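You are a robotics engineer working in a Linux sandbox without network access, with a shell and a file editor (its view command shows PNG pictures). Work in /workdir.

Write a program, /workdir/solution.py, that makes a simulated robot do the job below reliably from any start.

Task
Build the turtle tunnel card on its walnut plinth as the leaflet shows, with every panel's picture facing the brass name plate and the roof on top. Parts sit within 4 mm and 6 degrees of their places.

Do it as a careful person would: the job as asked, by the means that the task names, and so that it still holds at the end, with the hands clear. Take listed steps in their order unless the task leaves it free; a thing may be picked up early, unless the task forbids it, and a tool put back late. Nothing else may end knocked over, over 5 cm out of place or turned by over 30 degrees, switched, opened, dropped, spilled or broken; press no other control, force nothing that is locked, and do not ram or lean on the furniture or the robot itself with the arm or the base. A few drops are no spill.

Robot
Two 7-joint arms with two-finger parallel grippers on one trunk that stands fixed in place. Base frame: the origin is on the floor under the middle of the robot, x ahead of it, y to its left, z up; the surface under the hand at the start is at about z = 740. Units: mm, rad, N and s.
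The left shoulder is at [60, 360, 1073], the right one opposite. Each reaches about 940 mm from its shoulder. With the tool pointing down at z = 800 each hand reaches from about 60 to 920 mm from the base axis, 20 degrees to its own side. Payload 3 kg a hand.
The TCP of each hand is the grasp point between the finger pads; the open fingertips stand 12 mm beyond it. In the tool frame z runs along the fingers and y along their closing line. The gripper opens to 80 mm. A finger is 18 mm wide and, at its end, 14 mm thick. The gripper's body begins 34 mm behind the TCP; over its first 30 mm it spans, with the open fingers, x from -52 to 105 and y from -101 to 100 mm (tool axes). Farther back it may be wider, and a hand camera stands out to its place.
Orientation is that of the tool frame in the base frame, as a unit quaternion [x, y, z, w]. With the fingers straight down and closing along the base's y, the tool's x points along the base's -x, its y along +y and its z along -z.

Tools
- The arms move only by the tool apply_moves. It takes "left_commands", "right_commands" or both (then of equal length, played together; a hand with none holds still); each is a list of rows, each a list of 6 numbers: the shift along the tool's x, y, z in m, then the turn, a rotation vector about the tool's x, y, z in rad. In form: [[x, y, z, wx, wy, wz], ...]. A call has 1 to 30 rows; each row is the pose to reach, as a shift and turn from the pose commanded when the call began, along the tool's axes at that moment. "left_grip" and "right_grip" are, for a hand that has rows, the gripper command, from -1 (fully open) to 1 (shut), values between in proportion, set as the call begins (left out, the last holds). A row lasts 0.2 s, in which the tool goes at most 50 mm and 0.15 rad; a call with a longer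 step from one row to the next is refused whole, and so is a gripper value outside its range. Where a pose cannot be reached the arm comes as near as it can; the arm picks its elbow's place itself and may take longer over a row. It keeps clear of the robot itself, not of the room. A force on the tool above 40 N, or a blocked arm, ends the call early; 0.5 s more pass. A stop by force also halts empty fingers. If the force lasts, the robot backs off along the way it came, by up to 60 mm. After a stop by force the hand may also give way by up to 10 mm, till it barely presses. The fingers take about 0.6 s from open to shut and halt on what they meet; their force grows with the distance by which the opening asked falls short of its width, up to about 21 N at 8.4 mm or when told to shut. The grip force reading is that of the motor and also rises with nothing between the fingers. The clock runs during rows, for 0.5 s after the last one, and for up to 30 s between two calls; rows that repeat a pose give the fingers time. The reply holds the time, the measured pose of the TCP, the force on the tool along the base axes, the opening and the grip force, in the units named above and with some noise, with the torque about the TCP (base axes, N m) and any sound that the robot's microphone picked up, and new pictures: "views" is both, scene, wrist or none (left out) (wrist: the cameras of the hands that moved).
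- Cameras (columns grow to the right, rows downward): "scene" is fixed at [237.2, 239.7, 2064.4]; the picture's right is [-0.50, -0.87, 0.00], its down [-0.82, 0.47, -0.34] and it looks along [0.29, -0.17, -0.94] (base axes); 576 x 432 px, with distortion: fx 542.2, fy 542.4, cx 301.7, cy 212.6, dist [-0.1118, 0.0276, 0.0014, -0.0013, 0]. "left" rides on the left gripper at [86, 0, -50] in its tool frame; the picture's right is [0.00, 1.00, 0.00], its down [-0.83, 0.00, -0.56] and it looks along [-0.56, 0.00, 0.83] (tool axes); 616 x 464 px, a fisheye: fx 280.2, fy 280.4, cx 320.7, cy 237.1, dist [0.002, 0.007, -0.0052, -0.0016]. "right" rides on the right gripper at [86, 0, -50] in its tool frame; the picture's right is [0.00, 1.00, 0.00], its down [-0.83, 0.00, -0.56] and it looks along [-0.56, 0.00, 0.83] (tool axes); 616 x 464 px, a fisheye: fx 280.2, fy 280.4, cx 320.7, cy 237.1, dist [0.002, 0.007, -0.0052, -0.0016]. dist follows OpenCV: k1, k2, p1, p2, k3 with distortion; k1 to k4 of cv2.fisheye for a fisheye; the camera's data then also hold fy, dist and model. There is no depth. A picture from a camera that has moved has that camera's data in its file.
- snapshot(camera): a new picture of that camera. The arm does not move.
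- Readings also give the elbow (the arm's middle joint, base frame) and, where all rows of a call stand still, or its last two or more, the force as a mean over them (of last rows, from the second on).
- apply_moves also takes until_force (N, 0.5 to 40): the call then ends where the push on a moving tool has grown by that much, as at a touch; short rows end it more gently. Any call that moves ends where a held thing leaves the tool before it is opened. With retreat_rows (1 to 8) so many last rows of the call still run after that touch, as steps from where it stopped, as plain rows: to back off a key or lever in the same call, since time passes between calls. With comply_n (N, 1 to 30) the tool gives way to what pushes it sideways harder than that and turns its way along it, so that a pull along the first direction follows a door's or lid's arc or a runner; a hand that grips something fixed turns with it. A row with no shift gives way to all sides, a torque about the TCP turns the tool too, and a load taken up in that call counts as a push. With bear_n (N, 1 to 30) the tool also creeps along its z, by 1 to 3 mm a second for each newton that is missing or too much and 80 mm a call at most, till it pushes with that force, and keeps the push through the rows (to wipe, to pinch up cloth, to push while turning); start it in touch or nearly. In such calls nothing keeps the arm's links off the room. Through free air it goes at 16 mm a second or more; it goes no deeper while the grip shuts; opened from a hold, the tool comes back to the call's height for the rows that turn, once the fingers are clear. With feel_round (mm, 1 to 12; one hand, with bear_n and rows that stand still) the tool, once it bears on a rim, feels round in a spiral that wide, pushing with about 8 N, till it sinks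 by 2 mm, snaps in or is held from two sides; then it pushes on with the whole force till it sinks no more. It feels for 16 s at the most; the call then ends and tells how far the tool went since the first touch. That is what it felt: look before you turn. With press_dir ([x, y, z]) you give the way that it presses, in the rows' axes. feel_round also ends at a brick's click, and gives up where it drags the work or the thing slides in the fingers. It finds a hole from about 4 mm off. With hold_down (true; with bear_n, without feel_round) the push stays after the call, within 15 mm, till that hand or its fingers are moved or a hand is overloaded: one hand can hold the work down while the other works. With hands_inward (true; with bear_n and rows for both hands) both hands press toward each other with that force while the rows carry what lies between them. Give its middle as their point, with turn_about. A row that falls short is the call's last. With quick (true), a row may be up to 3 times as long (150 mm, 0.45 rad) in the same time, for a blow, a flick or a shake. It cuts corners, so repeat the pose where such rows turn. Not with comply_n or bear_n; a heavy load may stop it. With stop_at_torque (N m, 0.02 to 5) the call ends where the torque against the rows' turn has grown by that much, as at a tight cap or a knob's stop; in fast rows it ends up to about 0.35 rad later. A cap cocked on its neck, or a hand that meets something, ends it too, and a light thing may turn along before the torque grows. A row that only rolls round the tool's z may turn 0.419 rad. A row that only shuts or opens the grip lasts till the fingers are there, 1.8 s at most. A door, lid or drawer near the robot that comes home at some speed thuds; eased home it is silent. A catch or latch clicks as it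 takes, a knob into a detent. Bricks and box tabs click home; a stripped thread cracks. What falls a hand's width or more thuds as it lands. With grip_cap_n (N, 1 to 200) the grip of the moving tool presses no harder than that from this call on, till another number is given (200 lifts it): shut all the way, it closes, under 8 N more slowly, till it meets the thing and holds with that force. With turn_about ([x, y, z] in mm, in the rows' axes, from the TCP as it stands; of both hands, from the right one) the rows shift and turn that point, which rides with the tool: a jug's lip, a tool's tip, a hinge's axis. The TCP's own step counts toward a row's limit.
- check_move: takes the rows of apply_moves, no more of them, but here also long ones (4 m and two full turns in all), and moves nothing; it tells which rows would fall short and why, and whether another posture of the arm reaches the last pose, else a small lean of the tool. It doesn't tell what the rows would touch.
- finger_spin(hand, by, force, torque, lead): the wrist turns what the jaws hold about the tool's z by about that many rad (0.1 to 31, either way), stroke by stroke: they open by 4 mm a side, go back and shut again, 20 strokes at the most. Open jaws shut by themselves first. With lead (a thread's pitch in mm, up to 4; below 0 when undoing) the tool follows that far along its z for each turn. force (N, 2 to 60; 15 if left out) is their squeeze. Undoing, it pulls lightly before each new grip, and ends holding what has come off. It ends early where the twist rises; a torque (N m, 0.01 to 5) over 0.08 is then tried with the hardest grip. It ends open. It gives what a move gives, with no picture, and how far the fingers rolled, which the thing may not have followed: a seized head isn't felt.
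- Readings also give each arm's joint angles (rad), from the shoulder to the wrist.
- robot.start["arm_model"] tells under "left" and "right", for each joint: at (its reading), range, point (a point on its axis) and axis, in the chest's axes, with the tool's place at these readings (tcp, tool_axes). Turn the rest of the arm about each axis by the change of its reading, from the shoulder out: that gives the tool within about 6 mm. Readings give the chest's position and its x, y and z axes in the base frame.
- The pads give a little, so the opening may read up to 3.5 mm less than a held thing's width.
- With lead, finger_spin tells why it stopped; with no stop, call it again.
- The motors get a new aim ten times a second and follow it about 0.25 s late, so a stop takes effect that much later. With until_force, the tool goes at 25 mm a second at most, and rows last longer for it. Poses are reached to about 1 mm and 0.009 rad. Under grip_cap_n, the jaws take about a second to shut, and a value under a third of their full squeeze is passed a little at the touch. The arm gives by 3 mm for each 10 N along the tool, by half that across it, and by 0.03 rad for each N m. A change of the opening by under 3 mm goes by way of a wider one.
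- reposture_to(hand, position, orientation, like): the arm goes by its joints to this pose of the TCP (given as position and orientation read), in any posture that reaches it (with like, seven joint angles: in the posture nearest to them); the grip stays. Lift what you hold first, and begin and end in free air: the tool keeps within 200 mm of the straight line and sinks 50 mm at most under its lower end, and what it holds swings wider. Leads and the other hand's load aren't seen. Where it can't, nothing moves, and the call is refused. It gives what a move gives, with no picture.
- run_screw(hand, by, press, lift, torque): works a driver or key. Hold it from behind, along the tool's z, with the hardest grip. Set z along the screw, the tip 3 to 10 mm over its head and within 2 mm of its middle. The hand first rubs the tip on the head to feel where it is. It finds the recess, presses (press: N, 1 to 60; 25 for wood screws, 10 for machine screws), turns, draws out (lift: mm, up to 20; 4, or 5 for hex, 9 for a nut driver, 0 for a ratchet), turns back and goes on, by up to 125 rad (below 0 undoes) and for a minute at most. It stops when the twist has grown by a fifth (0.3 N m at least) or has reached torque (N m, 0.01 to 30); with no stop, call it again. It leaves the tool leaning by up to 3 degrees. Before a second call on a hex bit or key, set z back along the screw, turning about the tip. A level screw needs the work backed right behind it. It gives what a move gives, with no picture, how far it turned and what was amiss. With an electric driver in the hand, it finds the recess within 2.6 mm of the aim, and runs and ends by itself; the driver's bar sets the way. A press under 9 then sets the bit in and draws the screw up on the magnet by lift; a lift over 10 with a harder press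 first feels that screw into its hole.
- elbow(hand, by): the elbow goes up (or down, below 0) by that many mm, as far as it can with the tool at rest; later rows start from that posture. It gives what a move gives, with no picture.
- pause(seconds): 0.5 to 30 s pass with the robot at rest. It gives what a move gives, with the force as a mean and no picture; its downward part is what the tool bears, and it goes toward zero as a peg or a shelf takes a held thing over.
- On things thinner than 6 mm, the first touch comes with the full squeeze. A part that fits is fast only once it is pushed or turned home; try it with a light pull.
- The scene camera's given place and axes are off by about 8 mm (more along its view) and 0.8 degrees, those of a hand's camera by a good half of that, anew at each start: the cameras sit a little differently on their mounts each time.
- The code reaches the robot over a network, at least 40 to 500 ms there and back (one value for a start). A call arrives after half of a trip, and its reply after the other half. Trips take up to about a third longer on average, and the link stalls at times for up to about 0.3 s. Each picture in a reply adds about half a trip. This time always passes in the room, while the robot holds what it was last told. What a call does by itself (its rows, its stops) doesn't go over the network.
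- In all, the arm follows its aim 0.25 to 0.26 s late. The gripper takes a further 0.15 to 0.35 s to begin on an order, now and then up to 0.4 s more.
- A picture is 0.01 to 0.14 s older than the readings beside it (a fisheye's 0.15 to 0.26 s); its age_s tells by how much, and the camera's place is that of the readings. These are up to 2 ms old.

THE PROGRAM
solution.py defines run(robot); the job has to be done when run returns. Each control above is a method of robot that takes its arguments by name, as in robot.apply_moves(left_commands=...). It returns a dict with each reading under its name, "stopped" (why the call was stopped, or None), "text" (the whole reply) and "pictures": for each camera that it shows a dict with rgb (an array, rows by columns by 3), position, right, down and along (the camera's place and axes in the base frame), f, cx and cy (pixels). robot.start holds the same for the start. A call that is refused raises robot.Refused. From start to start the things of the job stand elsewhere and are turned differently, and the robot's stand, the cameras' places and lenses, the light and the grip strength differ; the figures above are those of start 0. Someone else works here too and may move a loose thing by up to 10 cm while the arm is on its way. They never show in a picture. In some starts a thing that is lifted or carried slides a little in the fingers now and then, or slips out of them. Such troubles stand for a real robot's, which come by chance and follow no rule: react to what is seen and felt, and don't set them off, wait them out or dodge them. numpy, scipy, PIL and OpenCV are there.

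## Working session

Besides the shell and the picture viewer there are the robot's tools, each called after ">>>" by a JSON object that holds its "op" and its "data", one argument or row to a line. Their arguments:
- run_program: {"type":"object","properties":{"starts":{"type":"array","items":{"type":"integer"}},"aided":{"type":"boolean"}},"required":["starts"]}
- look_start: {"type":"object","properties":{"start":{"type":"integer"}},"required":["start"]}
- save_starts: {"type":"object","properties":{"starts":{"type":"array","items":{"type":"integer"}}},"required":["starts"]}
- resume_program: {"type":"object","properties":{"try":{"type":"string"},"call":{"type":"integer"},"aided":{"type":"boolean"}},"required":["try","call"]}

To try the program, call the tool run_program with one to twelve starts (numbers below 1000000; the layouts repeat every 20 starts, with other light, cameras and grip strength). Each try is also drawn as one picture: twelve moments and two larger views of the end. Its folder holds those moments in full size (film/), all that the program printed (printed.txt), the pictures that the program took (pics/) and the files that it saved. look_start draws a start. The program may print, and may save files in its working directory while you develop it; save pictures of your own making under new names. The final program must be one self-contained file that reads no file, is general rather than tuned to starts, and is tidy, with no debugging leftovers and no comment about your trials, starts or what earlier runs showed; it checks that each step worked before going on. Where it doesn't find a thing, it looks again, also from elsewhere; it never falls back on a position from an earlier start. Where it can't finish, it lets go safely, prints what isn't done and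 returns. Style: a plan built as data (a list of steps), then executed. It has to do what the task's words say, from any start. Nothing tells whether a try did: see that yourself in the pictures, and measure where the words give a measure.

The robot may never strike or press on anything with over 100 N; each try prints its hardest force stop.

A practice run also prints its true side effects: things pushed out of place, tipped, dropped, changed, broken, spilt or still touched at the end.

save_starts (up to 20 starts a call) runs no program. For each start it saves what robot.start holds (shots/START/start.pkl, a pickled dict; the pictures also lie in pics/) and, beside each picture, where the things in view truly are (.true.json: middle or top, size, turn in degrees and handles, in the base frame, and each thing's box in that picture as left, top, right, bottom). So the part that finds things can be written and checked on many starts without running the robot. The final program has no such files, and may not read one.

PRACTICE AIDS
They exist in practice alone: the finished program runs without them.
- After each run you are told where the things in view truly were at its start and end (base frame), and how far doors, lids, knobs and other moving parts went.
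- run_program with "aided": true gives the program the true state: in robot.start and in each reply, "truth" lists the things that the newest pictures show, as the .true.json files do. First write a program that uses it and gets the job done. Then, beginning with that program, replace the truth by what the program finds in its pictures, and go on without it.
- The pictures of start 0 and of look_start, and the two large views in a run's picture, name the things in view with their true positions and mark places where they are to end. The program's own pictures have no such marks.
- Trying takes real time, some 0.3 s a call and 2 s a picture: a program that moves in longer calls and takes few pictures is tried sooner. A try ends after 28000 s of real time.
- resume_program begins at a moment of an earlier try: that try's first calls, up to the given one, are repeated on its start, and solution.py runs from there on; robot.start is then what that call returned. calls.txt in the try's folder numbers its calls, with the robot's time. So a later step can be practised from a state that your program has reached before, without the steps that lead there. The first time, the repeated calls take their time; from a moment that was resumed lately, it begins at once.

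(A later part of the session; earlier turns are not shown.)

```bash
cd /workdir; cat src/g_bench.py
```

```text
# ------------------------------------------------------------------ the workbench as the robot knows it

SURE, LIKELY, CERTAIN, SAME_COLOUR = 0.6, 0.72, 0.8, 0.28
LOOK_HEIGHT = 135.0
# The gripper's housing, its camera with the block across from that, and the wrist.
GRIPPER_BODY = np.array([[(-25, -101, -145), (25, 101, -34)], [(-53, -17, -145), (108, 17, -44)],
                         [(-46, -46, -145), (46, 46, -105)], [(-80, -101, -260), (80, 101, -145)]], float)
ON_BOARD = freedom(1.5, 1.5, 0.01, 0.01, 0.01, 1)
IN_SLOT = freedom(0.7, 0.4, 0.1, 0.2, 0.1, 0.4)
IN_PLACE = freedom(1, 1, 1, 1, 1, 1)
ANYHOW = freedom(5, 5, 5, 5, 5, 5)
LOOKS = ((-20, 0), (40, -18), (90, 0), (150, 0))
# Heights over the plinth on which a fallen part may rest: table, board, holder, plinth, walls, tabs.
FLOORS = (-PLINTH_HEIGHT - BOARD_THICKNESS, -PLINTH_HEIGHT, HOLDER_HEIGHT - PLINTH_HEIGHT, 0,
          WALL_HEIGHT, WALL_HEIGHT + TAB_HEIGHT)


@dataclass(eq=False)
class Thing:
    shape: Shape
    colours: tuple
    pose: np.ndarray = None
    slack: np.ndarray = None    # how far a closer look may move it
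    views: list = ()            # that showed it since it was last lost
    home: np.ndarray = None     # where it last stood fit to be taken by its top

    @property
    def centre(self):
        return transform(self.pose, self.shape.centre)


def level(height):
    """The z of this height over the plinth."""
    return TABLE_Z + BOARD_THICKNESS + PLINTH_HEIGHT + height


class Bench:
    """Knows where the things are, looks for them, and gets the hands about among them."""

    def __init__(self, arms):
        self.arms, self.hands = arms, arms.hands
        self.plinth = Thing(PLINTH.shape, (WALNUT, WALNUT))
        self.parts = {step: Thing(step.kind.shape, step.colours) for step in PLAN}
        self.things = [self.plinth, *self.parts.values()]
        self.holders = []
        self.built = []

    # ---- getting about

    def go(self, hand, end):
        """Takes the hand to end, passing over all things."""
        first, last = (at_height(pose, max(level(LOOK_HEIGHT), pose[2, 3])) for pose in (hand.aim, end))
        if first[2, 3] > hand.aim[2, 3] + 2:
            self.arms.move(hand, [first])
        if max(gap(hand.aim, last)) > 2:
            self.arms.travel(hand, last)
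        if last[2, 3] > end[2, 3] + 2:
            self.arms.move(hand, [end])

    def park(self, hand):
        self.go(hand, shift(480, self.plinth.pose[1, 3] + hand.sign * 370, level(245)) @ DOWN)

    def park_both(self):
        for hand in sorted(self.hands, key=lambda hand: hand.tool[2, 3]):
            self.park(hand)

    def look_from(self, hand, target, swing, tilt, distance):
        self.go(hand, hand.viewpoint(target, swing, tilt, distance, level(LOOK_HEIGHT)))
        return self.arms.look(hand)

    def watch_pose(self, hand):
        """From here the hand's camera sees the other hand work on the card."""
        return hand.viewpoint(transform(self.plinth.pose, (0, 0, 85)), 65, 40, 255, level(LOOK_HEIGHT))

    def is_watching(self, hand):
        return gap(hand.aim, self.watch_pose(hand))[0] < 20

    def watch(self, hand):
        if not self.is_watching(hand):
            self.arms.grip(hand, 80)
            self.go(hand, self.watch_pose(hand))

    def sideways(self, hand, point):
        """How far this point lies from the card toward the hand's own side."""
        return hand.sign * (point[1] - self.plinth.pose[1, 3])

    def nearest_hands(self, point):
        return sorted(self.hands, key=lambda hand: -self.sideways(hand, point))

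    def is_clear(self, pose, boxes, part, margin=3):
        """Tells whether boxes at this pose keep off all things but the part."""
        for thing in self.things + self.holders:
            if thing is not part and thing.pose is not None:
                points = transform(inverse(pose) @ thing.pose, thing.shape.samples[:, :3])
                if any(np.all((points > low - margin) & (points < high + margin), axis=1).any() for low, high in boxes):
                    return False
        return True

    # ---- the card

    def set_plinth(self, pose):
        self.plinth.pose = pose
        for step in self.built:
            self.parts[step].pose = pose @ step.place

    def card(self):
        """The plinth and the walls in it, as one thing, and all things that may hide it."""
        shape, walls = plinth_shape(), [step for step in self.built if step.kind is WALL]
        for step in walls:
            shape.add(step.kind.shape, step.place)
        for step in self.built:
            if step.kind is PANEL:      # a groove that is filled no longer shows
                shape.samples = shape.samples[np.abs(shape.samples[:, 0] - step.place[0, 3]) > 3]
        card = Thing(shape, self.plinth.colours, self.plinth.pose)
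        return card, [card] + [part for step, part in self.parts.items() if step not in walls]

    def place_of(self, step):
        """Where the step's part belongs, going by the walls as they stand once they are in."""
        if step.kind is WALL:
            return self.plinth.pose @ step.place
        x = step.place[0, 3]
        left, right = (transform(inverse(self.plinth.pose) @ self.parts[wall].pose, (side * x, 0, WALL_HEIGHT))
                       for wall, side in zip(PLAN, (1, -1)))
        middle, across = (left + right) / 2, left - right
        yaw = np.degrees(np.arctan2(-across[0], across[1]))
        return self.plinth.pose @ shift(middle[0], middle[1], step.place[2, 3]) @ turn("z", yaw)

    def measure(self, part, guesses, loose, views):
        """Fits the part and the card together to the pictures. Tells whether these bear that out."""
        walls = [self.parts[step] for step in self.built if step.kind is WALL]
        unknown = {self.plinth: ON_BOARD, part: loose, **dict.fromkeys(walls, IN_SLOT)}
        plinth, results = self.plinth.pose, []
        for guess in guesses:
            self.set_plinth(plinth)
            part.pose = guess
            fit(unknown, views, self.things, NARROW)
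            card, things = self.card()
            backing = support(part, views, things), support(card, views, things)
            results.append((backing, [thing.pose for thing in unknown]))
            if backing[0] > CERTAIN:
                break
        backing, poses = max(results, key=lambda result: result[0])
        for thing, pose in zip(unknown, poses):
            thing.pose = pose
        if min(backing) < SURE:
            self.set_plinth(plinth)
        return min(backing) >= SURE

    def is_in_place(self, step):
        place = self.plinth.pose @ step.place
        gaps = [gap(self.parts[step].pose, place @ symmetry) for symmetry in step.kind.symmetries]
        return any(distance < 3 and angle < 4 for distance, angle in gaps)

    def shows_in_place(self, step, views):
        """Tells whether the pictures show the step's part in its place."""
        part = self.parts[step]
        return (self.measure(part, [self.place_of(step)], IN_PLACE, views) and self.is_in_place(step)
                and colour_match(part, views, self.things) > SAME_COLOUR)

    # ---- finding things

    def find_plinth(self):
        """Looks from ever new places till the plinth is found. Returns the last pictures."""
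        card, _ = self.card()
        poses = spread_poses(shift(660, 0, level(0)), *PLINTH.search_area, PLINTH.search_step, PLINTH.stances)
        for x, y in ((540, 230), (620, 150), (460, 150)):
            for hand in sorted(self.hands, key=lambda hand: hand.sign * hand.tool[1, 3]):
                self.go(hand, shift(x, hand.sign * y, level(275)) @ DOWN)
            views, results = self.arms.look_both(), []
            for view in views:
                results.append((settle(card, likeliest(card, [view], poses, 3), PLINTH.slack, [view], [card]), card.pose))
            backing, pose = max(results, key=lambda result: result[0])
            if backing > SURE:
                self.set_plinth(pose)
                return views
        raise Trouble("the plinth is not to be seen")

    def check_card(self):
        """Looks whether the card has moved, and finds it again if it has. Returns the pictures."""
        height = self.plinth.pose[2, 3]
        for attempt in range(2):
            views = []
            for hand in self.hands:
                self.park(self.arms.other(hand))
                views.append(self.look_from(hand, self.plinth.pose[:3, 3], 40, 15, 230))
            card, things = self.card()
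            poses = spread_poses(card.pose, 120, 120, 3, [turn("z", yaw) for yaw in span(30, 3)])
            guesses = [card.pose] + likeliest(card, views, poses, 4)
            if settle(card, guesses, freedom(6, 6, 0.01, 0.01, 0.01, 4), views, things) > SURE:
                self.set_plinth(at_height(card.pose, height))
                return views
            if not attempt:
                self.find_plinth()
                self.set_plinth(at_height(self.plinth.pose, height))
        raise Trouble("the card is not to be seen")

    def survey(self):
        """Finds the plinth, calibrates the hands' cameras on it, and finds the parts."""
        overview = self.find_plinth()
        close, wide, centre = [], list(overview), self.plinth.pose[:3, 3]
        for hand in self.hands:
            self.park(self.arms.other(hand))
            offsets = []
            for swing, tilt in ((-35, 0), (30, 28), (60, -15), (125, 0)):
                close.append(self.look_from(hand, centre, swing, tilt, 200))
                offsets.append(close[-1].given[:3, 3] - transform(hand.tool, CAMERA_PLACE))
            hand.camera_offset = np.mean(offsets, axis=0)
            for swing, tilt, distance in ((40, 0, 300), (0, 15, 260)):
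                wide.append(self.look_from(hand, centre + (0, hand.sign * 230, 0), swing, tilt, distance))
        fit({self.plinth: PLINTH.slack}, close, self.things, (24, 20, 16, 14) + WIDE, self.hands)
        fit({self.plinth: PLINTH.slack}, close + wide, self.things, NARROW, self.hands)
        if support(self.plinth, close, self.things) < SURE:
            raise Trouble("the pictures of the plinth do not agree")
        for step in PLAN:
            views = overview + close[0:2] + close[4:6] if step.kind is WALL else wide
            part, kind = self.parts[step], step.kind
            if self.recognise(part, self.standing_guesses(step, views), kind.slack, views, SURE) and kind.holder:
                part.home = part.pose
                self.holders.append(Thing(kind.holder, (), part.pose))

    def recognise(self, part, guesses, slack, views, least):
        """Fits the part from these guesses. Tells whether it is there; if not, its pose is None."""
        part.slack = slack
        if (settle(part, guesses, slack, views, self.things) < least or not len(self.vacant(part.pose[None], part))
                or colour_match(part, views, self.things) < SAME_COLOUR):
            part.pose = None
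        return part.pose is not None

    def vacant(self, poses, part):
        """Those of the poses at which no other thing takes up the part's middle."""
        for thing in self.things:
            if thing is not part and thing.pose is not None:
                low, high = thing.shape.boxes[0]
                local = transform(inverse(thing.pose), poses[:, :3, :3] @ part.shape.centre + poses[:, :3, 3])
                poses = poses[np.any((local < low - 12) | (local > high + (12, 12, 0)), axis=1)]
        return poses

    def standing_guesses(self, step, views):
        """Where the pictures may show the part as it stands before use."""
        part, kind = self.parts[step], step.kind
        centre = shift(0, 200 * np.sign(step.place[1, 3]), kind.rest_height - PLINTH_HEIGHT)
        poses = spread_poses(self.plinth.pose @ centre, *kind.search_area, kind.search_step, kind.stances)
        return likeliest(part, views, self.vacant(poses, part), 3)

    def fallen_guesses(self, step, views, spot):
        """Where the pictures may show the part as it lies near this spot."""
        part, guesses = self.parts[step], []
        falls = [fall @ shift(*-part.shape.centre) for fall in step.kind.falls]
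        stances = [shift(z=-lowest(fall, part.shape.boxes)) @ fall for fall in falls]
        for floor in FLOORS:
            centre = shift(*spot[:2], level(floor)) @ turn("z", heading(self.plinth.pose @ step.place))
            guesses += likeliest(part, views, self.vacant(spread_poses(centre, 110, 110, 5, stances), part), 2)
        return guesses

    def find_part(self, step, views, spot):
        """Tells whether the pictures show the step's part, standing or lying."""
        part, standing = self.parts[step], self.standing_guesses(step, views)
        return (self.recognise(part, standing, step.kind.slack, views, CERTAIN)
                or self.recognise(part, standing + self.fallen_guesses(step, views, spot), ANYHOW, views, LIKELY))

    def find_top(self, step, views):
        """Turns a panel's pose half round if its marks show that top and foot have changed places."""
        if step.marks is not None:
            part = self.parts[step]
            poses = np.array([part.pose, part.pose @ shift(z=PANEL_HEIGHT) @ turn("x", 180)])
            part.pose = poses[np.argmax(resemblance(part, views, poses, step.marks) + (0.06, 0))]

    def look_around(self, step):
        """Looks again for the card, and from ever more places for the step's part."""
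        part = self.parts[step]
        spots = [] if part.pose is None else [np.r_[part.centre[:2], level(0)]]
        part.pose = None
        if self.shows_in_place(step, self.check_card()):
            return
        part.pose = None
        for spot in spots + list(transform(self.plinth.pose, [(-20, 220, 0), (-20, -220, 0), (0, 0, 0)])):
            hand, other = self.nearest_hands(spot)
            self.park(other)
            views = [self.look_from(hand, spot, swing, tilt, 240) for swing, tilt in LOOKS]
            if self.find_part(step, views, spot):
                self.find_top(step, views)
                part.views = views
                return
        raise Trouble("the part is not to be seen")
```

```bash
cd /workdir; cat src/h_builder.py
```

```text
# ------------------------------------------------------------------ building

TRIES = 4
IN_FINGERS = freedom(4, 0.05, 4, 0.05, 4, 0.05)
SLIDES = [shift(z=depth) @ turn("y", angle) for angle in (0, -7, 7, -14, 14) for depth in (0, 4, 8, 12)]
WIDE_SLIDES = np.array([shift(x, 0, z) @ turn("y", angle)
                        for x in span(24, 3) for z in span(12, 3) for angle in span(40, 4)])
NUDGES = [(0, 0), (0, 0), (0, 0.9), (0, -0.9), (0.9, 0), (-0.9, 0), (0, 1.8), (0, -1.8)]
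SCOOP_HEIGHTS, SCOOP_LEAN, OVERHANG = (25, 55, 17, 63, 10, 70, 4, 76, 40), 40.0, 19.0
# Ways for a hand to stand behind a panel, the plainest first: offset along the edge, two leans, and swing.
PUSHES = sorted(product((0, 6, -6), (0, 10, 20), (0, 8, -8, 16, -16, 26, -26), range(0, 360, 10)),
                key=lambda push: np.linalg.norm(push[:3]))


def edge_frame(panel, side, height):
    """A level frame on a side edge of a panel that lies flat, with y pointing away from the panel."""
    away = side * panel.pose[:3, 1] * (1, 1, 0)
    away /= np.linalg.norm(away)
    return pose_from(transform(panel.pose, (0, side * PANEL_WIDTH / 2, height)), [np.cross(away, AXES[2]), away, AXES[2]])


def pusher_at(frame, offset, lean, side_lean, swing):
    """The tool with its shut fingers 5 mm off the frame's origin along y, and reaching 6 mm under it."""
    pointing = turn("x", lean) @ turn("y", side_lean) @ turn("z", swing) @ DOWN
    x, y, z = transform(pointing, list(product((-9, 9), (-14, 14), (0, 12)))).T
    return frame @ shift(offset - x.mean(), 5 - y.min(), -6 - z.min()) @ pointing


@dataclass
class Load:
    """A part in a hand."""
    hand: Hand
    part: Thing
    grip: Grip
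    origin: np.ndarray          # where the part can be set down again
    hold: np.ndarray = None     # the part's pose in the tool frame

    def is_held(self):
        return self.hand.opening > 0.6

    def tool_for(self, pose):
        return pose @ inverse(self.hold)

    def note_hold(self):
        """Takes the hold from the part's pose, as the pads make it: they centre it and turn it flat against them."""
        hold = inverse(self.hand.tool) @ self.part.pose
        twist = np.arcsin(np.cross((hold @ self.grip.pose)[:3, 1], AXES[1]))
        hold = from_vector(np.r_[0, 0, 0, twist]) @ hold
        self.hold = shift(y=-(hold @ self.grip.pose)[1, 3]) @ hold


class Builder:
    """Carries out the plan, step by step."""

    def __init__(self, robot):
        self.arms = Arms(robot)
        self.bench = Bench(self.arms)
        self.load = None

    # ---- choosing grips

    def has_room(self, hand, part, tool, opening):
        return (self.bench.is_clear(tool, GRIPPER_BODY, part)
                and self.bench.is_clear(tool, finger_boxes(opening), part, margin=-1)
                and hand.can_reach(tool) and hand.can_reach(at_height(tool, level(LOOK_HEIGHT + 30))))

    def can_take(self, hand, part, grip):
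        tool = grip.tool(part.pose)
        return (lowest(tool, GRIPPER_BODY) > level(-PLINTH_HEIGHT) and tool[2, 2] < -0.6
                and self.has_room(hand, part, tool, grip.width + grip.play))

    def can_place(self, hand, step, grip, symmetry):
        tool = self.bench.place_of(step) @ symmetry @ grip.pose
        return (-50 < hand.swing(tool) < 135 and self.bench.is_clear(tool, GRIPPER_BODY, self.bench.parts[step])
                and hand.can_reach(tool) and hand.can_reach(shift(z=step.kind.hover) @ tool))

    def top_grip(self, step, hands):
        """(hand, grip, symmetry) that serves both where the part is and at its place, or None."""
        part = self.bench.parts[step]
        for leeway, hand, grip, symmetry in product((118, 158), hands, step.kind.grips, step.kind.symmetries):
            if (abs(hand.swing(grip.tool(part.pose)) - 68) < leeway and self.can_take(hand, part, grip)
                    and self.can_place(hand, step, grip, symmetry)):
                return hand, grip, symmetry
        return None

    def flat_grip(self, step, hands):
        """(hand, grip) that picks up the part where it lies, or None."""
        for hand, grip in product(hands, step.flat_grips):
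            if self.can_take(hand, self.bench.parts[step], grip):
                return hand, grip
        return None

    # ---- picking up

    def grasp(self, hand, part, grip, origin):
        """Brings the open fingers from 35 mm off to the part and shuts them on it. Tells whether they hold it."""
        arms, start, goal = self.arms, hand.aim, grip.tool(part.pose)
        if not arms.feel(hand, goal, 6, 4) or gap(hand.tool, goal)[0] < grip.spare:
            arms.grip(hand, 0)
            if max(0.5, grip.width - 3.5) < hand.opening < grip.width + 0.6 * grip.play:
                self.load = Load(hand, part, grip, origin)
                self.load.note_hold()
                return True
            arms.grip(hand, max(hand.opening + 3.6, grip.width + grip.play))
        arms.move(hand, [start], pace=8)
        return False

    def take(self, hand, part, grip):
        """Looks closely at the part and picks it up."""
        arms, bench, other = self.arms, self.bench, self.arms.other(hand)
        is_aside = bench.sideways(hand, part.centre) > 100
        if not (is_aside and bench.is_watching(other)):
            bench.park(other)
        views = [*part.views, bench.look_from(hand, part.centre, 35, 10, 200)]
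        if is_aside:
            bench.watch(other)
        high = max(grip.tool(part.pose, 35)[2, 3], level(LOOK_HEIGHT))
        bench.go(hand, shift(-45, hand.sign * 25) @ at_height(grip.tool(part.pose, 35), high))
        arms.grip(hand, grip.width + grip.play)
        views.append(arms.look(hand))
        if settle(part, [part.pose], part.slack * (0.5, 0.5, 1, 1, 0.5, 0.5), views, bench.things, NARROW) < SURE:
            raise Trouble("the part is not where it was")
        over = grip.tool(part.pose, 35)
        arms.move(hand, [at_height(over, high), over])
        if not self.grasp(hand, part, grip, part.pose):
            raise Trouble("the fingers did not get hold of the part")
        arms.move(hand, [grip.tool(part.pose, 25)], pace=8)

    def push_out(self, hand, panel, side, distance):
        """Pushes a panel that lies flat, its given side edge going first, as far as the hand has room."""
        def is_free(tool):
            return bench.is_clear(tool, GRIPPER_BODY, panel) and bench.is_clear(tool, finger_boxes(0), panel, -1)

        def free_run(tool):
            if lowest(tool, GRIPPER_BODY) < level(HOLDER_HEIGHT + 5 - PLINTH_HEIGHT):
                return 0
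            free = list(takewhile(lambda run: is_free(shift(*run * way) @ tool), np.linspace(0, distance + 5, 12)))
            return free[-1] if free and hand.can_reach(tool) else 0

        arms, bench, frame = self.arms, self.bench, edge_frame(panel, -side, PANEL_HEIGHT / 2)
        way = -frame[:3, 1]
        tool = max((pusher_at(frame, *push) for push in PUSHES), key=free_run)
        if free_run(tool) < 8:
            raise Trouble("no finger gets behind the panel")
        end = shift(*free_run(tool) * way) @ tool
        bench.go(hand, at_height(tool, level(LOOK_HEIGHT)))
        arms.move(hand, [shift(z=15) @ tool], opening=0)
        arms.feel(hand, tool, 3, 3)
        arms.feel(hand, at_height(end, hand.aim[2, 3] + 0.5), 4, 4)
        back = shift(*-3 * way) @ hand.aim
        arms.move(hand, [back, at_height(back, level(LOOK_HEIGHT))], pace=10)
        arms.grip(hand, 80)

    def scoop(self, hand, panel, side, height, half):
        """Gets a pad under a side edge, swings the panel up on it, and pinches it. Tells whether there was room."""
        def tool(away, up, opening=80):
            """The tool with the lower pad's tip at this place."""
            return frame @ shift(0, away, up) @ turn("x", -SCOOP_LEAN) @ shift(0, -opening / 2, 12) @ pointing

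        arms, frame, grip = self.arms, edge_frame(panel, side, height), edge_grip(side, height, half)
        frame = frame @ turn("y", np.degrees(np.arctan(-panel.pose[2, 2] / (frame[:3, 0] @ panel.pose[:3, 2]))))
        pointing = DOWN @ turn("z", 180 * (frame[:3, 0] @ grip.tool(panel.pose)[:3, 0] > 0))
        angles = np.radians([0, 3, 9, 17, 26, 35, 42, 46, 46])
        ups = PANEL_WIDTH * np.sin(angles)
        # Running ahead of the arc keeps the pad pressed against the edge.
        aways = -8 - PANEL_WIDTH * (1 - np.cos(angles)) - np.minimum(0.4 * ups, 4 + 0.1 * ups)
        if not all(self.has_room(hand, panel, tool(away, up - 4), 80) for away, up in [(6, 0), *zip(aways, ups)]):
            return False
        arms.grip(hand, 80)
        self.bench.go(hand, tool(6, 15))
        arms.feel(hand, tool(6, -12), 3, 2)
        frame = shift(*(hand.aim - tool(6, -0.3))[:3, 3]) @ frame
        arms.play(hand, [tool(0, 0)] + [tool(away, up) for away, up in zip(aways, ups)])
        for opening in (80, 60, 40, 20, 8, 0, 0):
            arms.play(hand, [tool(aways[-1] - 4, ups[-1] - 4.5, opening)] * 3, opening)
        if not 0.6 < hand.opening < 4:
            raise Trouble("the fingers did not get hold of the part")
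        self.load = Load(hand, panel, grip, hand.tool @ inverse(grip.pose), inverse(grip.pose))
        return True

    def take_by_edge(self, step, hand):
        """Picks up a panel that lies flat, pushing it to the board's end if no finger gets under it where it is."""
        bench, panel = self.bench, self.bench.parts[step]
        for _ in range(5):
            bench.park(self.arms.other(hand))
            outward = hand.sign * bench.plinth.pose[:3, 1] @ panel.pose[:3, 1]
            if abs(outward) < 0.6 or abs(panel.pose[2, 0]) < 0.8:
                break
            side = np.sign(outward)
            for half, height in product((0, 180), SCOOP_HEIGHTS):
                edge = edge_frame(panel, side, height)[:3, 3]
                is_raised = edge[2] > level(HOLDER_HEIGHT - 0.7 - PLINTH_HEIGHT)
                overhangs = bench.sideways(hand, edge) > BOARD_LENGTH / 2 + OVERHANG - 5
                if (is_raised or overhangs) and self.scoop(hand, panel, side, height, half):
                    return
            self.push_out(hand, panel, side, (BOARD_LENGTH / 2 + OVERHANG - bench.sideways(hand, edge)) / abs(outward))
            bench.look_around(step)
        raise Trouble("no grip gets at the part")

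    def present(self, step, pose):
        """Holds the load up at this pose of the tool, and sees how it sits. Returns a grip for the other hand, or None."""
        arms, bench, load = self.arms, self.bench, self.load
        giver, taker, part = load.hand, arms.other(load.hand), load.part
        part.pose = pose @ load.hold
        if not giver.can_reach(pose) or self.top_grip(step, [taker]) is None:
            return None
        bench.park(taker)
        arms.move(giver, [at_height(giver.aim, level(LOOK_HEIGHT + 100))], pace=12)
        arms.travel(giver, at_height(pose, giver.aim[2, 3]))
        arms.move(giver, [pose])
        views = [bench.look_from(taker, part.centre, swing, 25, 260) for swing in (10, 45)]
        if not load.is_held():
            raise Trouble("the part has left the fingers")
        guesses = likeliest(part, views, giver.tool @ WIDE_SLIDES @ load.hold, 3)
        if settle(part, guesses, ANYHOW, views + [arms.look(giver)], bench.things) < LIKELY:
            return None
        bench.find_top(step, views)
        load.hold = inverse(giver.tool) @ part.pose
        return self.top_grip(step, [taker])

    def hand_over(self, step):
        """Passes the load to the other hand, which takes it by the top. Returns the symmetry to place it with."""
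        arms, bench, given = self.arms, self.bench, self.load
        giver, part = given.hand, given.part
        for roll, yaw in product((0, 180), (100, 75, 125)):
            pointing = turn("z", -giver.sign * yaw) @ turn("y", -85) @ turn("z", roll) @ DOWN
            choice = self.present(step, shift(480, giver.sign * 20, level(190)) @ pointing)
            if choice is None:
                continue
            taker, grip, symmetry = choice
            bench.go(taker, grip.tool(part.pose, 90))
            arms.move(taker, [grip.tool(part.pose, 35)], opening=grip.width + grip.play)
            if self.grasp(taker, part, grip, part.home):
                arms.grip(giver, given.grip.width + given.grip.play)
                arms.move(giver, [giver.aim @ shift(z=-60)], pace=10)
                bench.park(giver)
                bench.go(taker, self.load.tool_for(bench.place_of(step) @ shift(z=130) @ symmetry))
                return symmetry
            arms.move(taker, [grip.tool(part.pose, 90)])
        raise Trouble("the other hand cannot take the part over")

    def pick_up(self, step):
        """Gets the part into a hand that holds it by the top. Returns the symmetry to place it with."""
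        part = self.bench.parts[step]
        hands = self.bench.nearest_hands(part.centre)
        choice = self.top_grip(step, hands)
        if choice is not None:
            hand, grip, symmetry = choice
            self.take(hand, part, grip)
            part.home = part.pose
            return symmetry
        choice = self.flat_grip(step, hands)
        if choice is not None:
            self.take(choice[0], part, choice[1])
        elif step.kind is PANEL:
            self.take_by_edge(step, hands[0])
        else:
            raise Trouble("no grip gets at the part")
        return self.hand_over(step)

    # ---- putting down

    def carry(self, pose):
        """Lifts the load clear of all things and brings it to this pose."""
        hand, end = self.load.hand, self.load.tool_for(pose)
        high = max(end[2, 3], hand.aim[2, 3], level(LOOK_HEIGHT))
        self.arms.move(hand, [at_height(hand.aim, high), at_height(end, high), end])

    def measure_load(self):
        """Sees how the part sits in the fingers, in which it may have slid, and where the card is."""
        load = self.load
        if not load.is_held():
            raise Trouble("the part has left the fingers")
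        axes = np.abs(load.hold[:3, :3].T)
        loose = np.r_[axes @ IN_FINGERS[:3], axes @ IN_FINGERS[3:]]
        guesses = [load.hand.tool @ slide @ load.hold for slide in SLIDES]
        if not self.bench.measure(load.part, guesses, loose, self.arms.look_both()):
            raise Trouble("the part or the card is not as it should be")
        load.note_hold()

    def insert(self, step, symmetry):
        """Lowers the load into its place, lifting it and aiming anew whenever it catches."""
        def tool_over(height, nudge=(0, 0)):
            return self.load.tool_for(self.bench.place_of(step) @ shift(*nudge, height) @ symmetry)

        arms, hand, entry = self.arms, self.load.hand, step.kind.entry
        self.carry(self.bench.place_of(step) @ shift(z=step.kind.hover) @ symmetry)
        self.bench.watch(arms.other(hand))
        self.measure_load()
        for nudge in NUDGES:
            arms.move(hand, [tool_over(entry + 6)], pace=10)
            self.measure_load()
            arms.move(hand, [tool_over(entry + 2.5, nudge)])
            stages = ((entry - 5, nudge), 5, 1), ((min(entry - 6, 6),), 6, 4), ((-2,), 4, 1.5)
            for goal, force, pace in stages:
                if arms.feel(hand, tool_over(*goal), force, pace):
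                    break
            if not self.load.is_held():
                raise Trouble("the part has left the fingers")
            if hand.tool[2, 3] - tool_over(0)[2, 3] < 2.5:
                return
        raise Trouble("the part does not go in")

    def release(self):
        """Opens the fingers just enough, draws them straight up, and steps back to see the part."""
        hand, width = self.load.hand, self.load.hand.opening
        self.load = None
        self.arms.grip(hand, width + 3.6)
        self.arms.move(hand, [shift(z=30) @ hand.aim], pace=8)
        above = at_height(hand.aim, max(hand.aim[2, 3], level(LOOK_HEIGHT + 20)))
        self.arms.move(hand, [above, shift(x=-40) @ above], opening=max(40, width + 10))

    def put_back(self):
        """Sets the load down where it came from."""
        load, arms = self.load, self.arms
        self.bench.park(arms.other(load.hand))
        over, high = shift(z=50) @ load.tool_for(load.origin), level(LOOK_HEIGHT + 70)
        arms.move(load.hand, [at_height(load.hand.aim, high)], pace=8)
        arms.travel(load.hand, at_height(over, high))
        arms.move(load.hand, [over, load.tool_for(load.origin @ shift(*np.multiply(20, load.grip.way)))])
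        arms.feel(load.hand, shift(z=-1) @ load.tool_for(load.origin), 4, 2)

    def free_hands(self):
        """Leaves both hands empty, open and away from the work."""
        load = self.load
        if load is not None:
            try:
                if load.is_held():
                    self.put_back()
            except Trouble as trouble:
                print(f"While putting a part back: {trouble}.")
            load.part.pose = load.hand.tool @ load.hold
            self.release()
        self.bench.park_both()
        for hand in self.arms.hands:
            self.arms.grip(hand, 80)

    # ---- the plan

    def join(self, step):
        self.insert(step, self.pick_up(step))
        self.release()
        if not self.bench.shows_in_place(step, self.arms.look_both()):
            raise Trouble("the part does not show in its place")

    def carry_out(self, step):
        bench = self.bench
        for attempt in range(TRIES):
            try:
                if attempt or bench.parts[step].pose is None:
                    bench.look_around(step)
                if not bench.is_in_place(step):
                    self.join(step)
                bench.built.append(step)
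                return
            except Trouble as trouble:
                print(f"{step.name}: {trouble}.")
                self.free_hands()
        raise Trouble(f"the {step.name} could not be placed")

    def build(self, plan):
        self.bench.survey()
        for step in plan:
            self.carry_out(step)
        self.bench.park_both()


def run(robot):
    builder = Builder(robot)
    try:
        builder.build(PLAN)
    except Trouble as trouble:
        missing = [step.name for step in PLAN if step not in builder.bench.built]
        print(f"Stopped, as {trouble}. Not in place: {', '.join(missing) or 'nothing'}.")
```

```bash
cd /workdir; cat src/*.py > solution.py; cp -r src dev/src_v3; for f in dev/rec.py dev/inject.py dev/cfg.py dev/mk.sh dev/x31.py dev/ed.py dev/f.sh dev/sh2.py dev/sh3.py dev/t46.py dev/t47.py dev/t48.py dev/sumry.py; do echo "=== $f"; cat $f; done; ls runs | tail -30
```

```text
=== dev/rec.py


# ---- development recorder
import pickle as _pk, time as _tm, os as _os, warnings as _wn
_wn.simplefilter('ignore')
_B=[None]; _R=[None]; _BU=[None]
def _pv(T): return np.r_[T[:3,3],Rotation.from_matrix(T[:3,:3]).as_euler('xyz',degrees=True)]
def _nm(t): return getattr(t,'name','card')
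def _rel(t):
    if t.pose is None: return None
    p=_B[0].plinth
    return _pv(t.pose if t is p or p.pose is None or _nm(t)=='card' else inverse(p.pose)@t.pose)
class _Rec:
    def __init__(s,robot):
        s._r=robot; s.start=robot.start; s.Refused=robot.Refused; s._f=open('log.pkl','wb'); _pk.dump(('start',{},robot.start),s._f); s.last=robot.start; s.n=0; s.t=0
    def __getattr__(s,name):
        def call(**kw):
            try: r=getattr(s._r,name)(**kw)
            except s.Refused as e:
                print(f'   [{s.n}] TROUBLE refused',name,kw.get('hand'),str(e)[:200]); raise
            s.n+=1
            b=_B[0]
            r['_state']=dict(things={t.name:t.pose for t in b.things},hands=[(h.mount_error,h.camera_offset,h.aim) for h in b.hands],built=len(b.built),homes={t.name:t.home for t in b.things}) if b else None
            _pk.dump((name,kw,r),s._f); s._f.flush(); s.last=r; s.t=r.get('t',s.t)
            sd='left' if 'left_commands' in kw or kw.get('hand')=='left' else 'right'
            if 'until_force' in kw or 'bear_n' in kw or (r.get('stopped')) or kw.get(sd+'_grip')==1:
                print(f'   [{s.n} t={s.t}] {sd} at',np.array(r[sd+'_position']),'F',np.array(r[sd+'_contact_force']),'w',r[sd+'_gripper_width'],'STOP '+r['stopped'][:90] if r.get('stopped') else '')
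            for l in r.get('text','').split('\n'):
                if any(w in l for w in ('sound','heard','thud','click','out of reach','would meet')): print(f'   [{s.n}] NOTE:',l[:200])
            return r
        return call
def _truth(t):
    w=_nm(t).split()[-1 if 'wall' in _nm(t) else 0]
    return [(x['centre'],x['yaw'],x['tilt']) for x in _R[0].last.get('truth',[]) if w in x['name']]
_settle=settle
def settle(thing,guesses,loose,views,things,*a,**k):
    b=_settle(thing,guesses,loose,views,things,*a,**k)
    print(f'   [{_R[0].n}] settle {_nm(thing)[:10]:10s}',_rel(thing),f'sup {b:.2f} col {colour_match(thing,views,things):.2f}','moved',np.array(gap(guesses[0],thing.pose)),*(('c',thing.centre,_truth(thing)) if loose[2]>=5 and loose[0]<=5 else ()))
    return b
_meas=Bench.measure; _sup=support; _sups=[]
def support(*a):
    v=_sup(*a); _sups.append(v); return v
def _m(s,part,guesses,loose,views):
    p0=guesses[0]; _sups.clear(); b=_meas(s,part,guesses,loose,views)
    best=max(zip(_sups[0::2],_sups[1::2]))
    print(f'   [{_R[0].n}] measure {part.name[:10]:10s}',_rel(part),f'sup {min(best):.2f}','moved',np.array(gap(p0,part.pose)),f'col {colour_match(part,views,s.things):.2f}','plinth',_pv(s.plinth.pose)[[0,1,5]]); return b
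Bench.measure=_m
_binit=Bench.__init__
def _init(s,*a):
    _binit(s,*a); _B[0]=s; s.plinth.name='plinth'
    for st,p in s.parts.items(): p.name=st.name
Bench.__init__=_init
_take=Builder.take
def _t(s,hand,part,grip):
    print(f'== {part.name} [{_R[0].n} t={_R[0].t} cpu={_tm.process_time():.0f}]',hand.side,_pv(grip.pose),grip.play); return _take(s,hand,part,grip)
Builder.take=_t
_tinit=Trouble.__init__
def _ti(s,*a): print(f'   [{_R[0].n}] TROUBLE',*a); Exception.__init__(s,*a)
Trouble.__init__=_ti
_run=run
def run(robot):
    np.set_printoptions(suppress=True,linewidth=170,precision=2)
    _R[0]=_Rec(robot)
    import sys,io
    out=sys.stdout; f=open('trace.txt','w'); sys.stdout=f
    try: _run(_R[0])
    except Exception as e:
        import traceback; print(traceback.format_exc()); print('Stopped CRASH',repr(e)[:100])
    finally:
        sys.stdout=out; f.close()
        for l in open('trace.txt'):
            if ('TROUBLE' in l and 'on purpose' not in l) or l.startswith('Stopped') or l.startswith('SAY'): print(l.strip()[:170 if l.startswith('SAY') else 90])
=== dev/inject.py


# ---- development: drop parts on purpose to practise recovery
_carry=Builder.carry; _done=set(); _rng=[None]; _which=[None]
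def _drop_carry(s,pose):
    part=s.load.part; hand=s.load.hand
    if _rng[0] is None:
        _rng[0]=np.random.default_rng(int(abs(s.arms.robot.start['left_position'][0]*10))+SEED)
        _which[0]=WHICH(_rng[0])
    if part.name in _done or not any(w in part.name for w in _which[0]): return _carry(s,pose)
    _done.add(part.name)
    end=s.load.tool_for(pose); high=max(end[2,3],hand.aim[2,3],level(LOOK_HEIGHT))
    a,b=at_height(hand.aim,high),at_height(end,high); u=_rng[0].uniform(*RANGE)
    way=[between(hand.aim,a,1+u)] if u<0 else [a,between(a,b,u)]
    s.arms.move(hand,way); s.arms.grip(hand,hand.opening+6); s.arms.grip(hand,0); s.arms.look(hand)
    print(f'SAY drop {part.name[:5]} u={u:.2f} [{_R[0].n}]',_truth(part))
    raise Trouble('dropped on purpose')
Builder.carry=_drop_carry
_co=Builder.carry_out
def _go_on(s,step):
    try: _co(s,step)
    except Trouble:
        if step.kind is WALL: raise
Builder.carry_out=_go_on
TRIES=3
=== dev/cfg.py
SEED=3; RANGE=(-0.1,0.9)
WHICH=lambda r:['blue','teal','green','pink','cream','roof']
TRIES=3
=== dev/mk.sh
#!/bin/bash
# mk.sh RUN CALL K [TRIES]
cd /workdir; { cat src/*.py dev/rec.py dev/resume.py dev/x31.py; echo "RUN,CALL,K,TRIES='$1',$2,$3,${4:-2}"; } > solution.py; python -c "import solution"
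=== dev/x31.py
def _run(robot):
    B=restore(robot,RUN,CALL); b=B.bench
    b.built[:]=PLAN[:K]; b.parts[PLAN[K]].pose=None
    b.park_both()
    B.carry_out(PLAN[K]); b.park_both(); B.arms.look_both(); print('SAY done',_R[0].n)
=== dev/ed.py
import os; os.chdir('/workdir')
def sub(p,old,new,n=1):
    s=open(p).read(); assert s.count(old)>=1,(p,old); open(p,'w').write(s.replace(old,new) if n==0 else s.replace(old,new,n))
def cut(p,a,b,new):
    s=open(p).read(); i=s.index(a); j=s.index(b,i); open(p,'w').write(s[:i]+new+s[j:])
A,B,C,D,E,F,G,H=['src/'+x for x in sorted(os.listdir('src')) if x.endswith('.py')]
=== dev/f.sh
f () 
{ 
    awk -v a=$2 -v b=$3 '{n=$0; if (match($0,/\[[0-9]+/)) k=substr($0,RSTART+1,RLENGTH-1)+0; if (k>=a && k<=b) print}' runs/$1/trace.txt | grep -v "settle card\|^[a-zA-Z].*: " | sed 's/  */ /g' | cut -c1-${4:-190}
}
=== dev/sh2.py
# sh2.py RUN call... : half-size views with the model drawn
from t26 import *
import os
d=sys.argv[1]
log,arms,vs,things=(load2 if os.path.exists(f'/workdir/runs/{d}/start0.pkl') else load)(d); ims=[]
for a in sys.argv[2:]:
    plain=a.endswith('p'); i=max(k for k in vs if k<=int(a.rstrip('p'))); j=i
    while j in vs: j+=1
    th=things(j); im=np.ascontiguousarray(draw(vs[i],[] if plain else th,th,s=1)); cv2.putText(im,str(i),(5,20),0,.7,(255,255,0),2); ims.append(im)
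sheet(ims,min(3,len(ims)))
=== dev/sh3.py
# sh3.py RUN:call:partname ... : best view of the true place of a part at or before call
from t26 import *
import os
ims=[]; L={}
for a in sys.argv[1:]:
    d,c,name=a.split(':'); c=int(c)
    if d not in L: L[d]=(load2 if os.path.exists(f'/workdir/runs/{d}/start0.pkl') else load)(d)
    log,arms,vs,things=L[d]
    best=[]
    for k in vs:
        if c-22<=k<=c:
            t=[x for x in vs[k].truth or [] if name in x['name']]
            if t:
                p=np.array(t[0]['centre']); px=vs[k].project(p[None])[0]
                best.append((vs[k].sees(p[None]+np.array([(0,0,0),(40,40,0),(-40,-40,0),(40,-40,0),(-40,40,0)]),[]).sum()-np.linalg.norm(vs[k].camera[:3,3]-p)/100,k,px))
    _,k,px=max(best); th=things(c+1)
    im=draw(vs[k],[t for t in th if name in t.name],th,s=2)[::-1,::-1]
    x,y=(px*2).astype(int); im=np.pad(im,((220,220),(220,220),(0,0)))[y:y+440,x:x+440]
    im=np.ascontiguousarray(im[::-1,::-1]); cv2.putText(im,f'{d[4:]} {k} {name}',(5,20),0,.6,(255,255,0),2); ims.append(im)
sheet(ims,min(4,len(ims)))
=== dev/t46.py
from t30 import *
import t26,t30,os
def bench2(d,c,src=None):
    t30.load=t26.load2 if os.path.exists(f'/workdir/runs/{d}/start0.pkl') else t26.load
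    b,vs,log=bench_at(d,c)
    pl=b.plinth.pose
    b.holders[:]=[Thing(PLAN[k].kind.holder,(),pl@shift(x,y,z)) for k,x,y,z in ((0,35,124,-8),(0,35,-124,-8),(2,-4,232,-23),(2,86,232,-23),(2,-94,232,-23),(2,16,-232,-23),(2,85.5,-232,-23))]
    for h in b.holders: h.name='holder'
    b.plinth.name='plinth'
    B=Builder.__new__(Builder); B.arms=b.arms; B.bench=b; B.load=None
    return B,b,vs,log
def why(b,t,part,opening):
    one=lambda x:type('B',(),{'things':[x],'holders':[]})
    xs=[x for x in b.things+b.holders if x is not part and x.pose is not None]
    return [(k,x.name[:4]) for k,box in enumerate(GRIPPER_BODY) for x in xs if not Bench.is_clear(one(x),t,[box],part,3)]+[('f',x.name[:4]) for x in xs if not Bench.is_clear(one(x),t,finger_boxes(opening),part,-1)]
class Go(Exception): pass
def dry(B,step):
    b=B.bench; part=b.parts[step]; out=[]
    def go(hand,pose): raise Go(pv(inverse(b.plinth.pose)@pose))
    b.go=go; b.park=lambda h:None
    hands=b.nearest_hands(part.centre); ch=B.top_grip(step,hands)
    if ch: return ('top',ch[0].side,pv(ch[1].pose),ch[1].slant,ch[1].play)
    ch=B.flat_grip(step,hands)
    if ch: return ('flat',ch[0].side,pv(ch[1].pose))
    try: B.take_by_edge(step,hands[0])
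    except Go as e: return ('edge',e.args[0])
    except Trouble as e: return ('FAIL',str(e))
if __name__=='__main__':
    B,b,vs,log=bench2('054_start4',22); print(dry(B,PLAN[2]))
    panel=b.parts[PLAN[2]]; frame=edge_frame(panel,-1,40); print(pv(inverse(b.plinth.pose)@frame))
    for sw in range(0,360,30): t=pusher_at(frame,6,0,0,sw); print(sw,why(b,t,panel,0),b.hands[0].can_reach(t))
=== dev/t47.py
from t46 import *
B,b,vs,log=bench2(sys.argv[1],int(sys.argv[2])); step=PLAN[int(sys.argv[3])]
hr=B.has_room
def h(hand,part,tool,op):
    r=hr(hand,part,tool,op)
    if not r: print(pv(inverse(b.plinth.pose)@tool),why(b,tool,part,op),hand.can_reach(tool),hand.can_reach(at_height(tool,level(165))))
    return r
B.has_room=h; B.top_grip=lambda *a:None
print(dry(B,step))
=== dev/t48.py
from t46 import *
import time
B,b,vs,log=bench2('057_start9',295); step=PLAN[5]; part=b.parts[step]
ks=[k for k in sorted(vs) if 280<k<=295][-4:]; print(ks); views=[vs[k] for k in ks]
part.pose=shift(501,240,753)@turn('y',-108)@shift(z=-40)
print(settle(part,[part.pose],ANYHOW,views,b.things),colour_match(part,views,b.things),pv(inverse(b.plinth.pose)@part.pose),resemblance(part,views,part.pose[None],part.shape.pairs))
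true=part.pose; part.pose=None
t0=time.time(); g=b.fallen_guesses(step,views,transform(b.plinth.pose,(-20,220,0))); print(time.time()-t0)
for x in g: print(np.round(gap(x,true)),pv(inverse(b.plinth.pose)@x),resemblance(part,views,x[None],part.shape.pairs))
=== dev/sumry.py
import sys,re,glob
for d in sorted(glob.glob(f'/workdir/runs/{sys.argv[1]}_*')):
    L=open(d+'/trace.txt').read().split('\n'); cur=None; out=[]; n=0; sup=[]
    for l in L:
        if l.startswith('=='):
            if cur: out.append(f'{cur}{n-3 or ""}')
            cur=l.split()[1][:3]; n=0
        if ' measure ' in l:
            n+=1; m=re.search(r'sup (\S+) moved \[ *(\S+) +([^\] ]+)',l); sup.append(float(m[1]))
            if float(m[2])>2.5 or float(m[3])>2: out.append(f'<{l.split()[0]}{m[2]},{m[3]}>')
    out.append(f'{cur}{n-3 or ""}')
    print(d.split('/')[-1],' '.join(out),'minsup',min(sup or [0]))
037_start28
038_start28
039_start28
040_start16
041_start16
042_start16
043_start16
044_start16
045_start16
046_start16
047_start16
048_start16
049_start100
049_start101
049_start102
050_start3
050_start4
050_start5
050_start6
050_start7
050_start8
051_start16
052_start16
053_start4
054_start4
055_start4
056_start4
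057_start10
057_start11
057_start9
```

```bash
cd /workdir; cat dev/t30.py dev/t26.py dev/resume.py | head -120; for r in runs/050_* runs/057_*; do echo $r; grep -h "SAY drop\|TROUBLE" $r/trace.txt | grep -v "on purpose" | cut -c1-130; done
```

```text
from show import *
def bench_at(d,call,L={}):
    if d not in L: L[d]=load(d)
    log,arms,vs,things=L[d]
    b=Bench(arms); st=log[call][2]['_state']
    b.plinth.pose=st['things']['plinth']
    for s,p in b.parts.items(): p.pose=st['things'][s.name]; p.name=s.name
    b.built[:]=PLAN[:st['built']]
    return b,vs,log
if __name__=='__main__':
  for d,calls in (('036_start18',(156,224,289,308,353,422,438,450,466)),):
    for c in calls:
        b,vs,log=bench_at(d,c)
        if c>321: b.built[:]=[s for s in PLAN[:7 if c>393 else 6] if 'pink' not in s.name]
        ks=[k for k in sorted(vs) if k<=c][-2:]; views=[vs[k] for k in ks]
        card,things=b.card()
        s=settle(card,[card.pose],freedom(6,6,.01,.01,.01,4),views,things)
        print(d,ks,f'{s:.2f}',pv(card.pose),[pv(v.mount_error) for v in views])
from show import *
import show
def load2(d):
    log=readlog(d); s0=pickle.load(open(f'/workdir/runs/{d}/start0.pkl','rb')); log[0]=s0
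    old=show.readlog; show.readlog=lambda _:log; r=load(d); show.readlog=old; return r
if __name__=='__main__':
    log,arms,vs,things=load2('034_start14'); print(sorted(vs))
    k=sorted(vs)[-2:]; th=things(31); th0=things(22)
    sheet([np.ascontiguousarray(draw(vs[i],[t[5]],t,s=2)) for t in (th,th0) for i in k],2)
    for i in k: print(pv(vs[i].tool),vs[i].picture.get('age_s'))


# ---- development: restore a builder from a recorded try
def _readlog(d):
    out=[]; f=open(f'/workdir/runs/{d}/log.pkl','rb')
    while True:
        try: out.append(_pk.load(f))
        except EOFError: return out
def restore(robot,d,call):
    log=_readlog(d); now=robot.start
    p=f'/workdir/runs/{d}/start0.pkl'
    robot.start=_pk.load(open(p,'rb'))[2] if _os.path.exists(p) else log[0][2]; _pk.dump(('start0',{},robot.start),open('start0.pkl','wb'))
    builder=Builder(robot); b=builder.bench; st=log[call][2]['_state']
    for t in b.things: t.pose=st['things'][t.name]
    for step,t in b.parts.items():
        t.slack=step.kind.slack; t.home=st['homes'][t.name] if 'homes' in st else next((r['_state']['things'][t.name] for n,k,r in log[33:] if r['_state']['things'][t.name] is not None),None)
    b.built[:]=PLAN[:st['built']]
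    first=next(r['_state']['things'] for n,k,r in log[1:] if r['_state'] and r['_state']['things']['cream window panel'] is not None)
    b.holders[:]=[Thing(x.kind.holder,(),first[x.name]) for x in PLAN[:7]]
    last=robot.pause(seconds=0.5)
    for h,x in zip(b.hands,st['hands']):
        h.mount_error,h.camera_offset=x[:2]; h.read(last); h.aim=h.tool; h.aim_doubt=4
    return builder
def tr(name):
    for t in _R[0].last.get('truth',[]):
        if name in t['name']: return t
def say(builder,hand,name,tag=''):
    h=hand; print('SAY',tag,'tool',_pv(h.tool),'F',h.force,'w',h.opening)
def peek(builder,hand,name,tag=''):
    builder.arms.look(hand); t=tr(name)
    print('SAY',tag,f'[{_R[0].n}]',t and (t['centre'],t['yaw'],t['tilt'],t['foot_top_z']))
runs/050_start3
SAY drop blue  u=0.65 [105] [([675.0, 372.0, 764.0], 90.0, 90)]
   [139] TROUBLE no finger gets behind the panel
   [160] TROUBLE no finger gets behind the panel
   [181] TROUBLE no finger gets behind the panel
   [184] TROUBLE the blue bubble panel could not be placed
runs/050_start4
SAY drop blue  u=0.07 [107] [([591.0, 246.0, 759.0], -90.0, 99)]
   [132] TROUBLE no finger gets behind the panel
   [152] TROUBLE no finger gets behind the panel
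   [172] TROUBLE no finger gets behind the panel
   [175] TROUBLE the blue bubble panel could not be placed
runs/050_start5
SAY drop blue  u=0.51 [107] [([599.0, 205.0, 761.0], -178.0, 77)]
   [160] TROUBLE the part is not to be seen
   [200] TROUBLE the part is not to be seen
   [240] TROUBLE the part is not to be seen
   [244] TROUBLE the blue bubble panel could not be placed
runs/050_start6
SAY drop blue  u=0.62 [117] [([582.0, 282.0, 759.0], 90.0, 99)]
   [150] TROUBLE no finger gets behind the panel
   [170] TROUBLE no finger gets behind the panel
   [191] TROUBLE no finger gets behind the panel
   [194] TROUBLE the blue bubble panel could not be placed
runs/050_start7
SAY drop blue  u=0.22 [112] [([593.0, 213.0, 759.0], -90.0, 100)]
   [138] TROUBLE no finger gets behind the panel
   [158] TROUBLE no finger gets behind the panel
   [178] TROUBLE no finger gets behind the panel
   [181] TROUBLE the blue bubble panel could not be placed
runs/050_start8
SAY drop blue  u=0.07 [105] [([640.0, 244.0, 758.0], -90.0, 99)]
   [131] TROUBLE no finger gets behind the panel
   [152] TROUBLE no finger gets behind the panel
   [173] TROUBLE no finger gets behind the panel
   [176] TROUBLE the blue bubble panel could not be placed
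runs/057_start10
SAY drop blue  u=0.73 [107] [([661.0, 110.0, 894.0], -91.0, 20)]
SAY drop teal  u=0.01 [246] [([664.0, -201.0, 763.0], -90.0, 106)]
SAY drop green u=0.73 [330] [([607.0, 109.0, 804.0], -87.0, 90)]
   [383] TROUBLE the part is not to be seen
   [423] TROUBLE the part is not to be seen
   [427] TROUBLE the green turtle panel could not be placed
SAY drop pink  u=0.31 [443] [([524.0, 192.0, 760.0], -93.0, 90)]
   [478] TROUBLE the fingers did not get hold of the part
   [511] TROUBLE the fingers did not get hold of the part
   [517] TROUBLE the pink coral panel could not be placed
SAY drop cream u=0.42 [533] [([629.0, -105.0, 761.0], -91.0, 104)]
SAY drop roof u=0.45 [626] [([569.0, -125.0, 777.0], 60.0, 10)]
runs/057_start11
SAY drop blue  u=0.13 [107] [([590.0, 232.0, 758.0], -90.0, 99)]
SAY drop teal  u=0.66 [218] [([539.0, -119.0, 756.0], 37.0, 88)]
   [240] TROUBLE no grip gets at the part
   [260] TROUBLE no grip gets at the part
   [263] TROUBLE the teal wave panel could not be placed
SAY drop green u=0.29 [279] [([744.0, 209.0, 758.0], -89.0, 114)]
   [321] TROUBLE a move was stopped: stopped (left hand): the held thing left the tool; the commanded pose is now the measured one
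   [345] TROUBLE no grip gets at the part
   [348] TROUBLE the green turtle panel could not be placed
SAY drop pink  u=0.17 [364] [([519.0, 227.0, 758.0], -93.0, 110)]
SAY drop cream u=0.05 [453] [([672.0, -191.0, 761.0], -90.0, 79)]
   [490] TROUBLE the fingers did not get hold of the part
   [522] TROUBLE a move was stopped: stopped (right hand): the held thing left the tool; the commanded pose is now the measured on
   [530] TROUBLE the cream window panel could not be placed
SAY drop roof u=0.17 [546] [([546.0, -175.0, 766.0], -27.0, 1)]
runs/057_start9
SAY drop blue  u=0.40 [107] [([604.0, 180.0, 761.0], -100.0, 100)]
   [132] TROUBLE no finger gets behind the panel
   [152] TROUBLE no finger gets behind the panel
   [155] TROUBLE the blue bubble panel could not be placed
SAY drop teal  u=0.19 [171] [([609.0, -159.0, 763.0], -88.0, 94)]
   [221] TROUBLE a move was stopped: stopped in row 5 (right hand): the arm was blocked; the commanded pose is now the measured on
   [222] TROUBLE a move was stopped: stopped in row 2 (right hand): the arm was blocked; the commanded pose is now the measured on
   [223] TROUBLE a move was stopped: stopped in row 2 (right hand): the arm was blocked (forearm on something outside); the comman
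   [224] TROUBLE a move was stopped: stopped in row 2 (right hand): the arm was blocked (forearm on something outside); the comman
   [225] TROUBLE a move was stopped: stopped in row 4 (right hand): the arm was blocked; the commanded pose is now the measured on
SAY drop pink  u=0.09 [265] [([501.0, 240.0, 753.0], -90.0, 108)]
   [318] TROUBLE the part is not to be seen
   [322] TROUBLE the pink coral panel could not be placed
SAY drop cream u=0.37 [338] [([632.0, -124.0, 763.0], -81.0, 106)]
   [361] TROUBLE no finger gets behind the panel
   [381] TROUBLE no finger gets behind the panel
   [384] TROUBLE the cream window panel could not be placed
SAY drop roof u=0.52 [400] [([564.0, -103.0, 778.0], -119.0, 11)]
```

```bash
cd /workdir/dev; python sh3.py 057_start10:352:green 057_start10:465:pink 057_start11:240:teal 057_start11:300:green 057_start11:475:cream 057_start9:132:blue 057_start9:192:teal 057_start9:360:cream 2>&1 | tail -3
```

```text
(no output)
```

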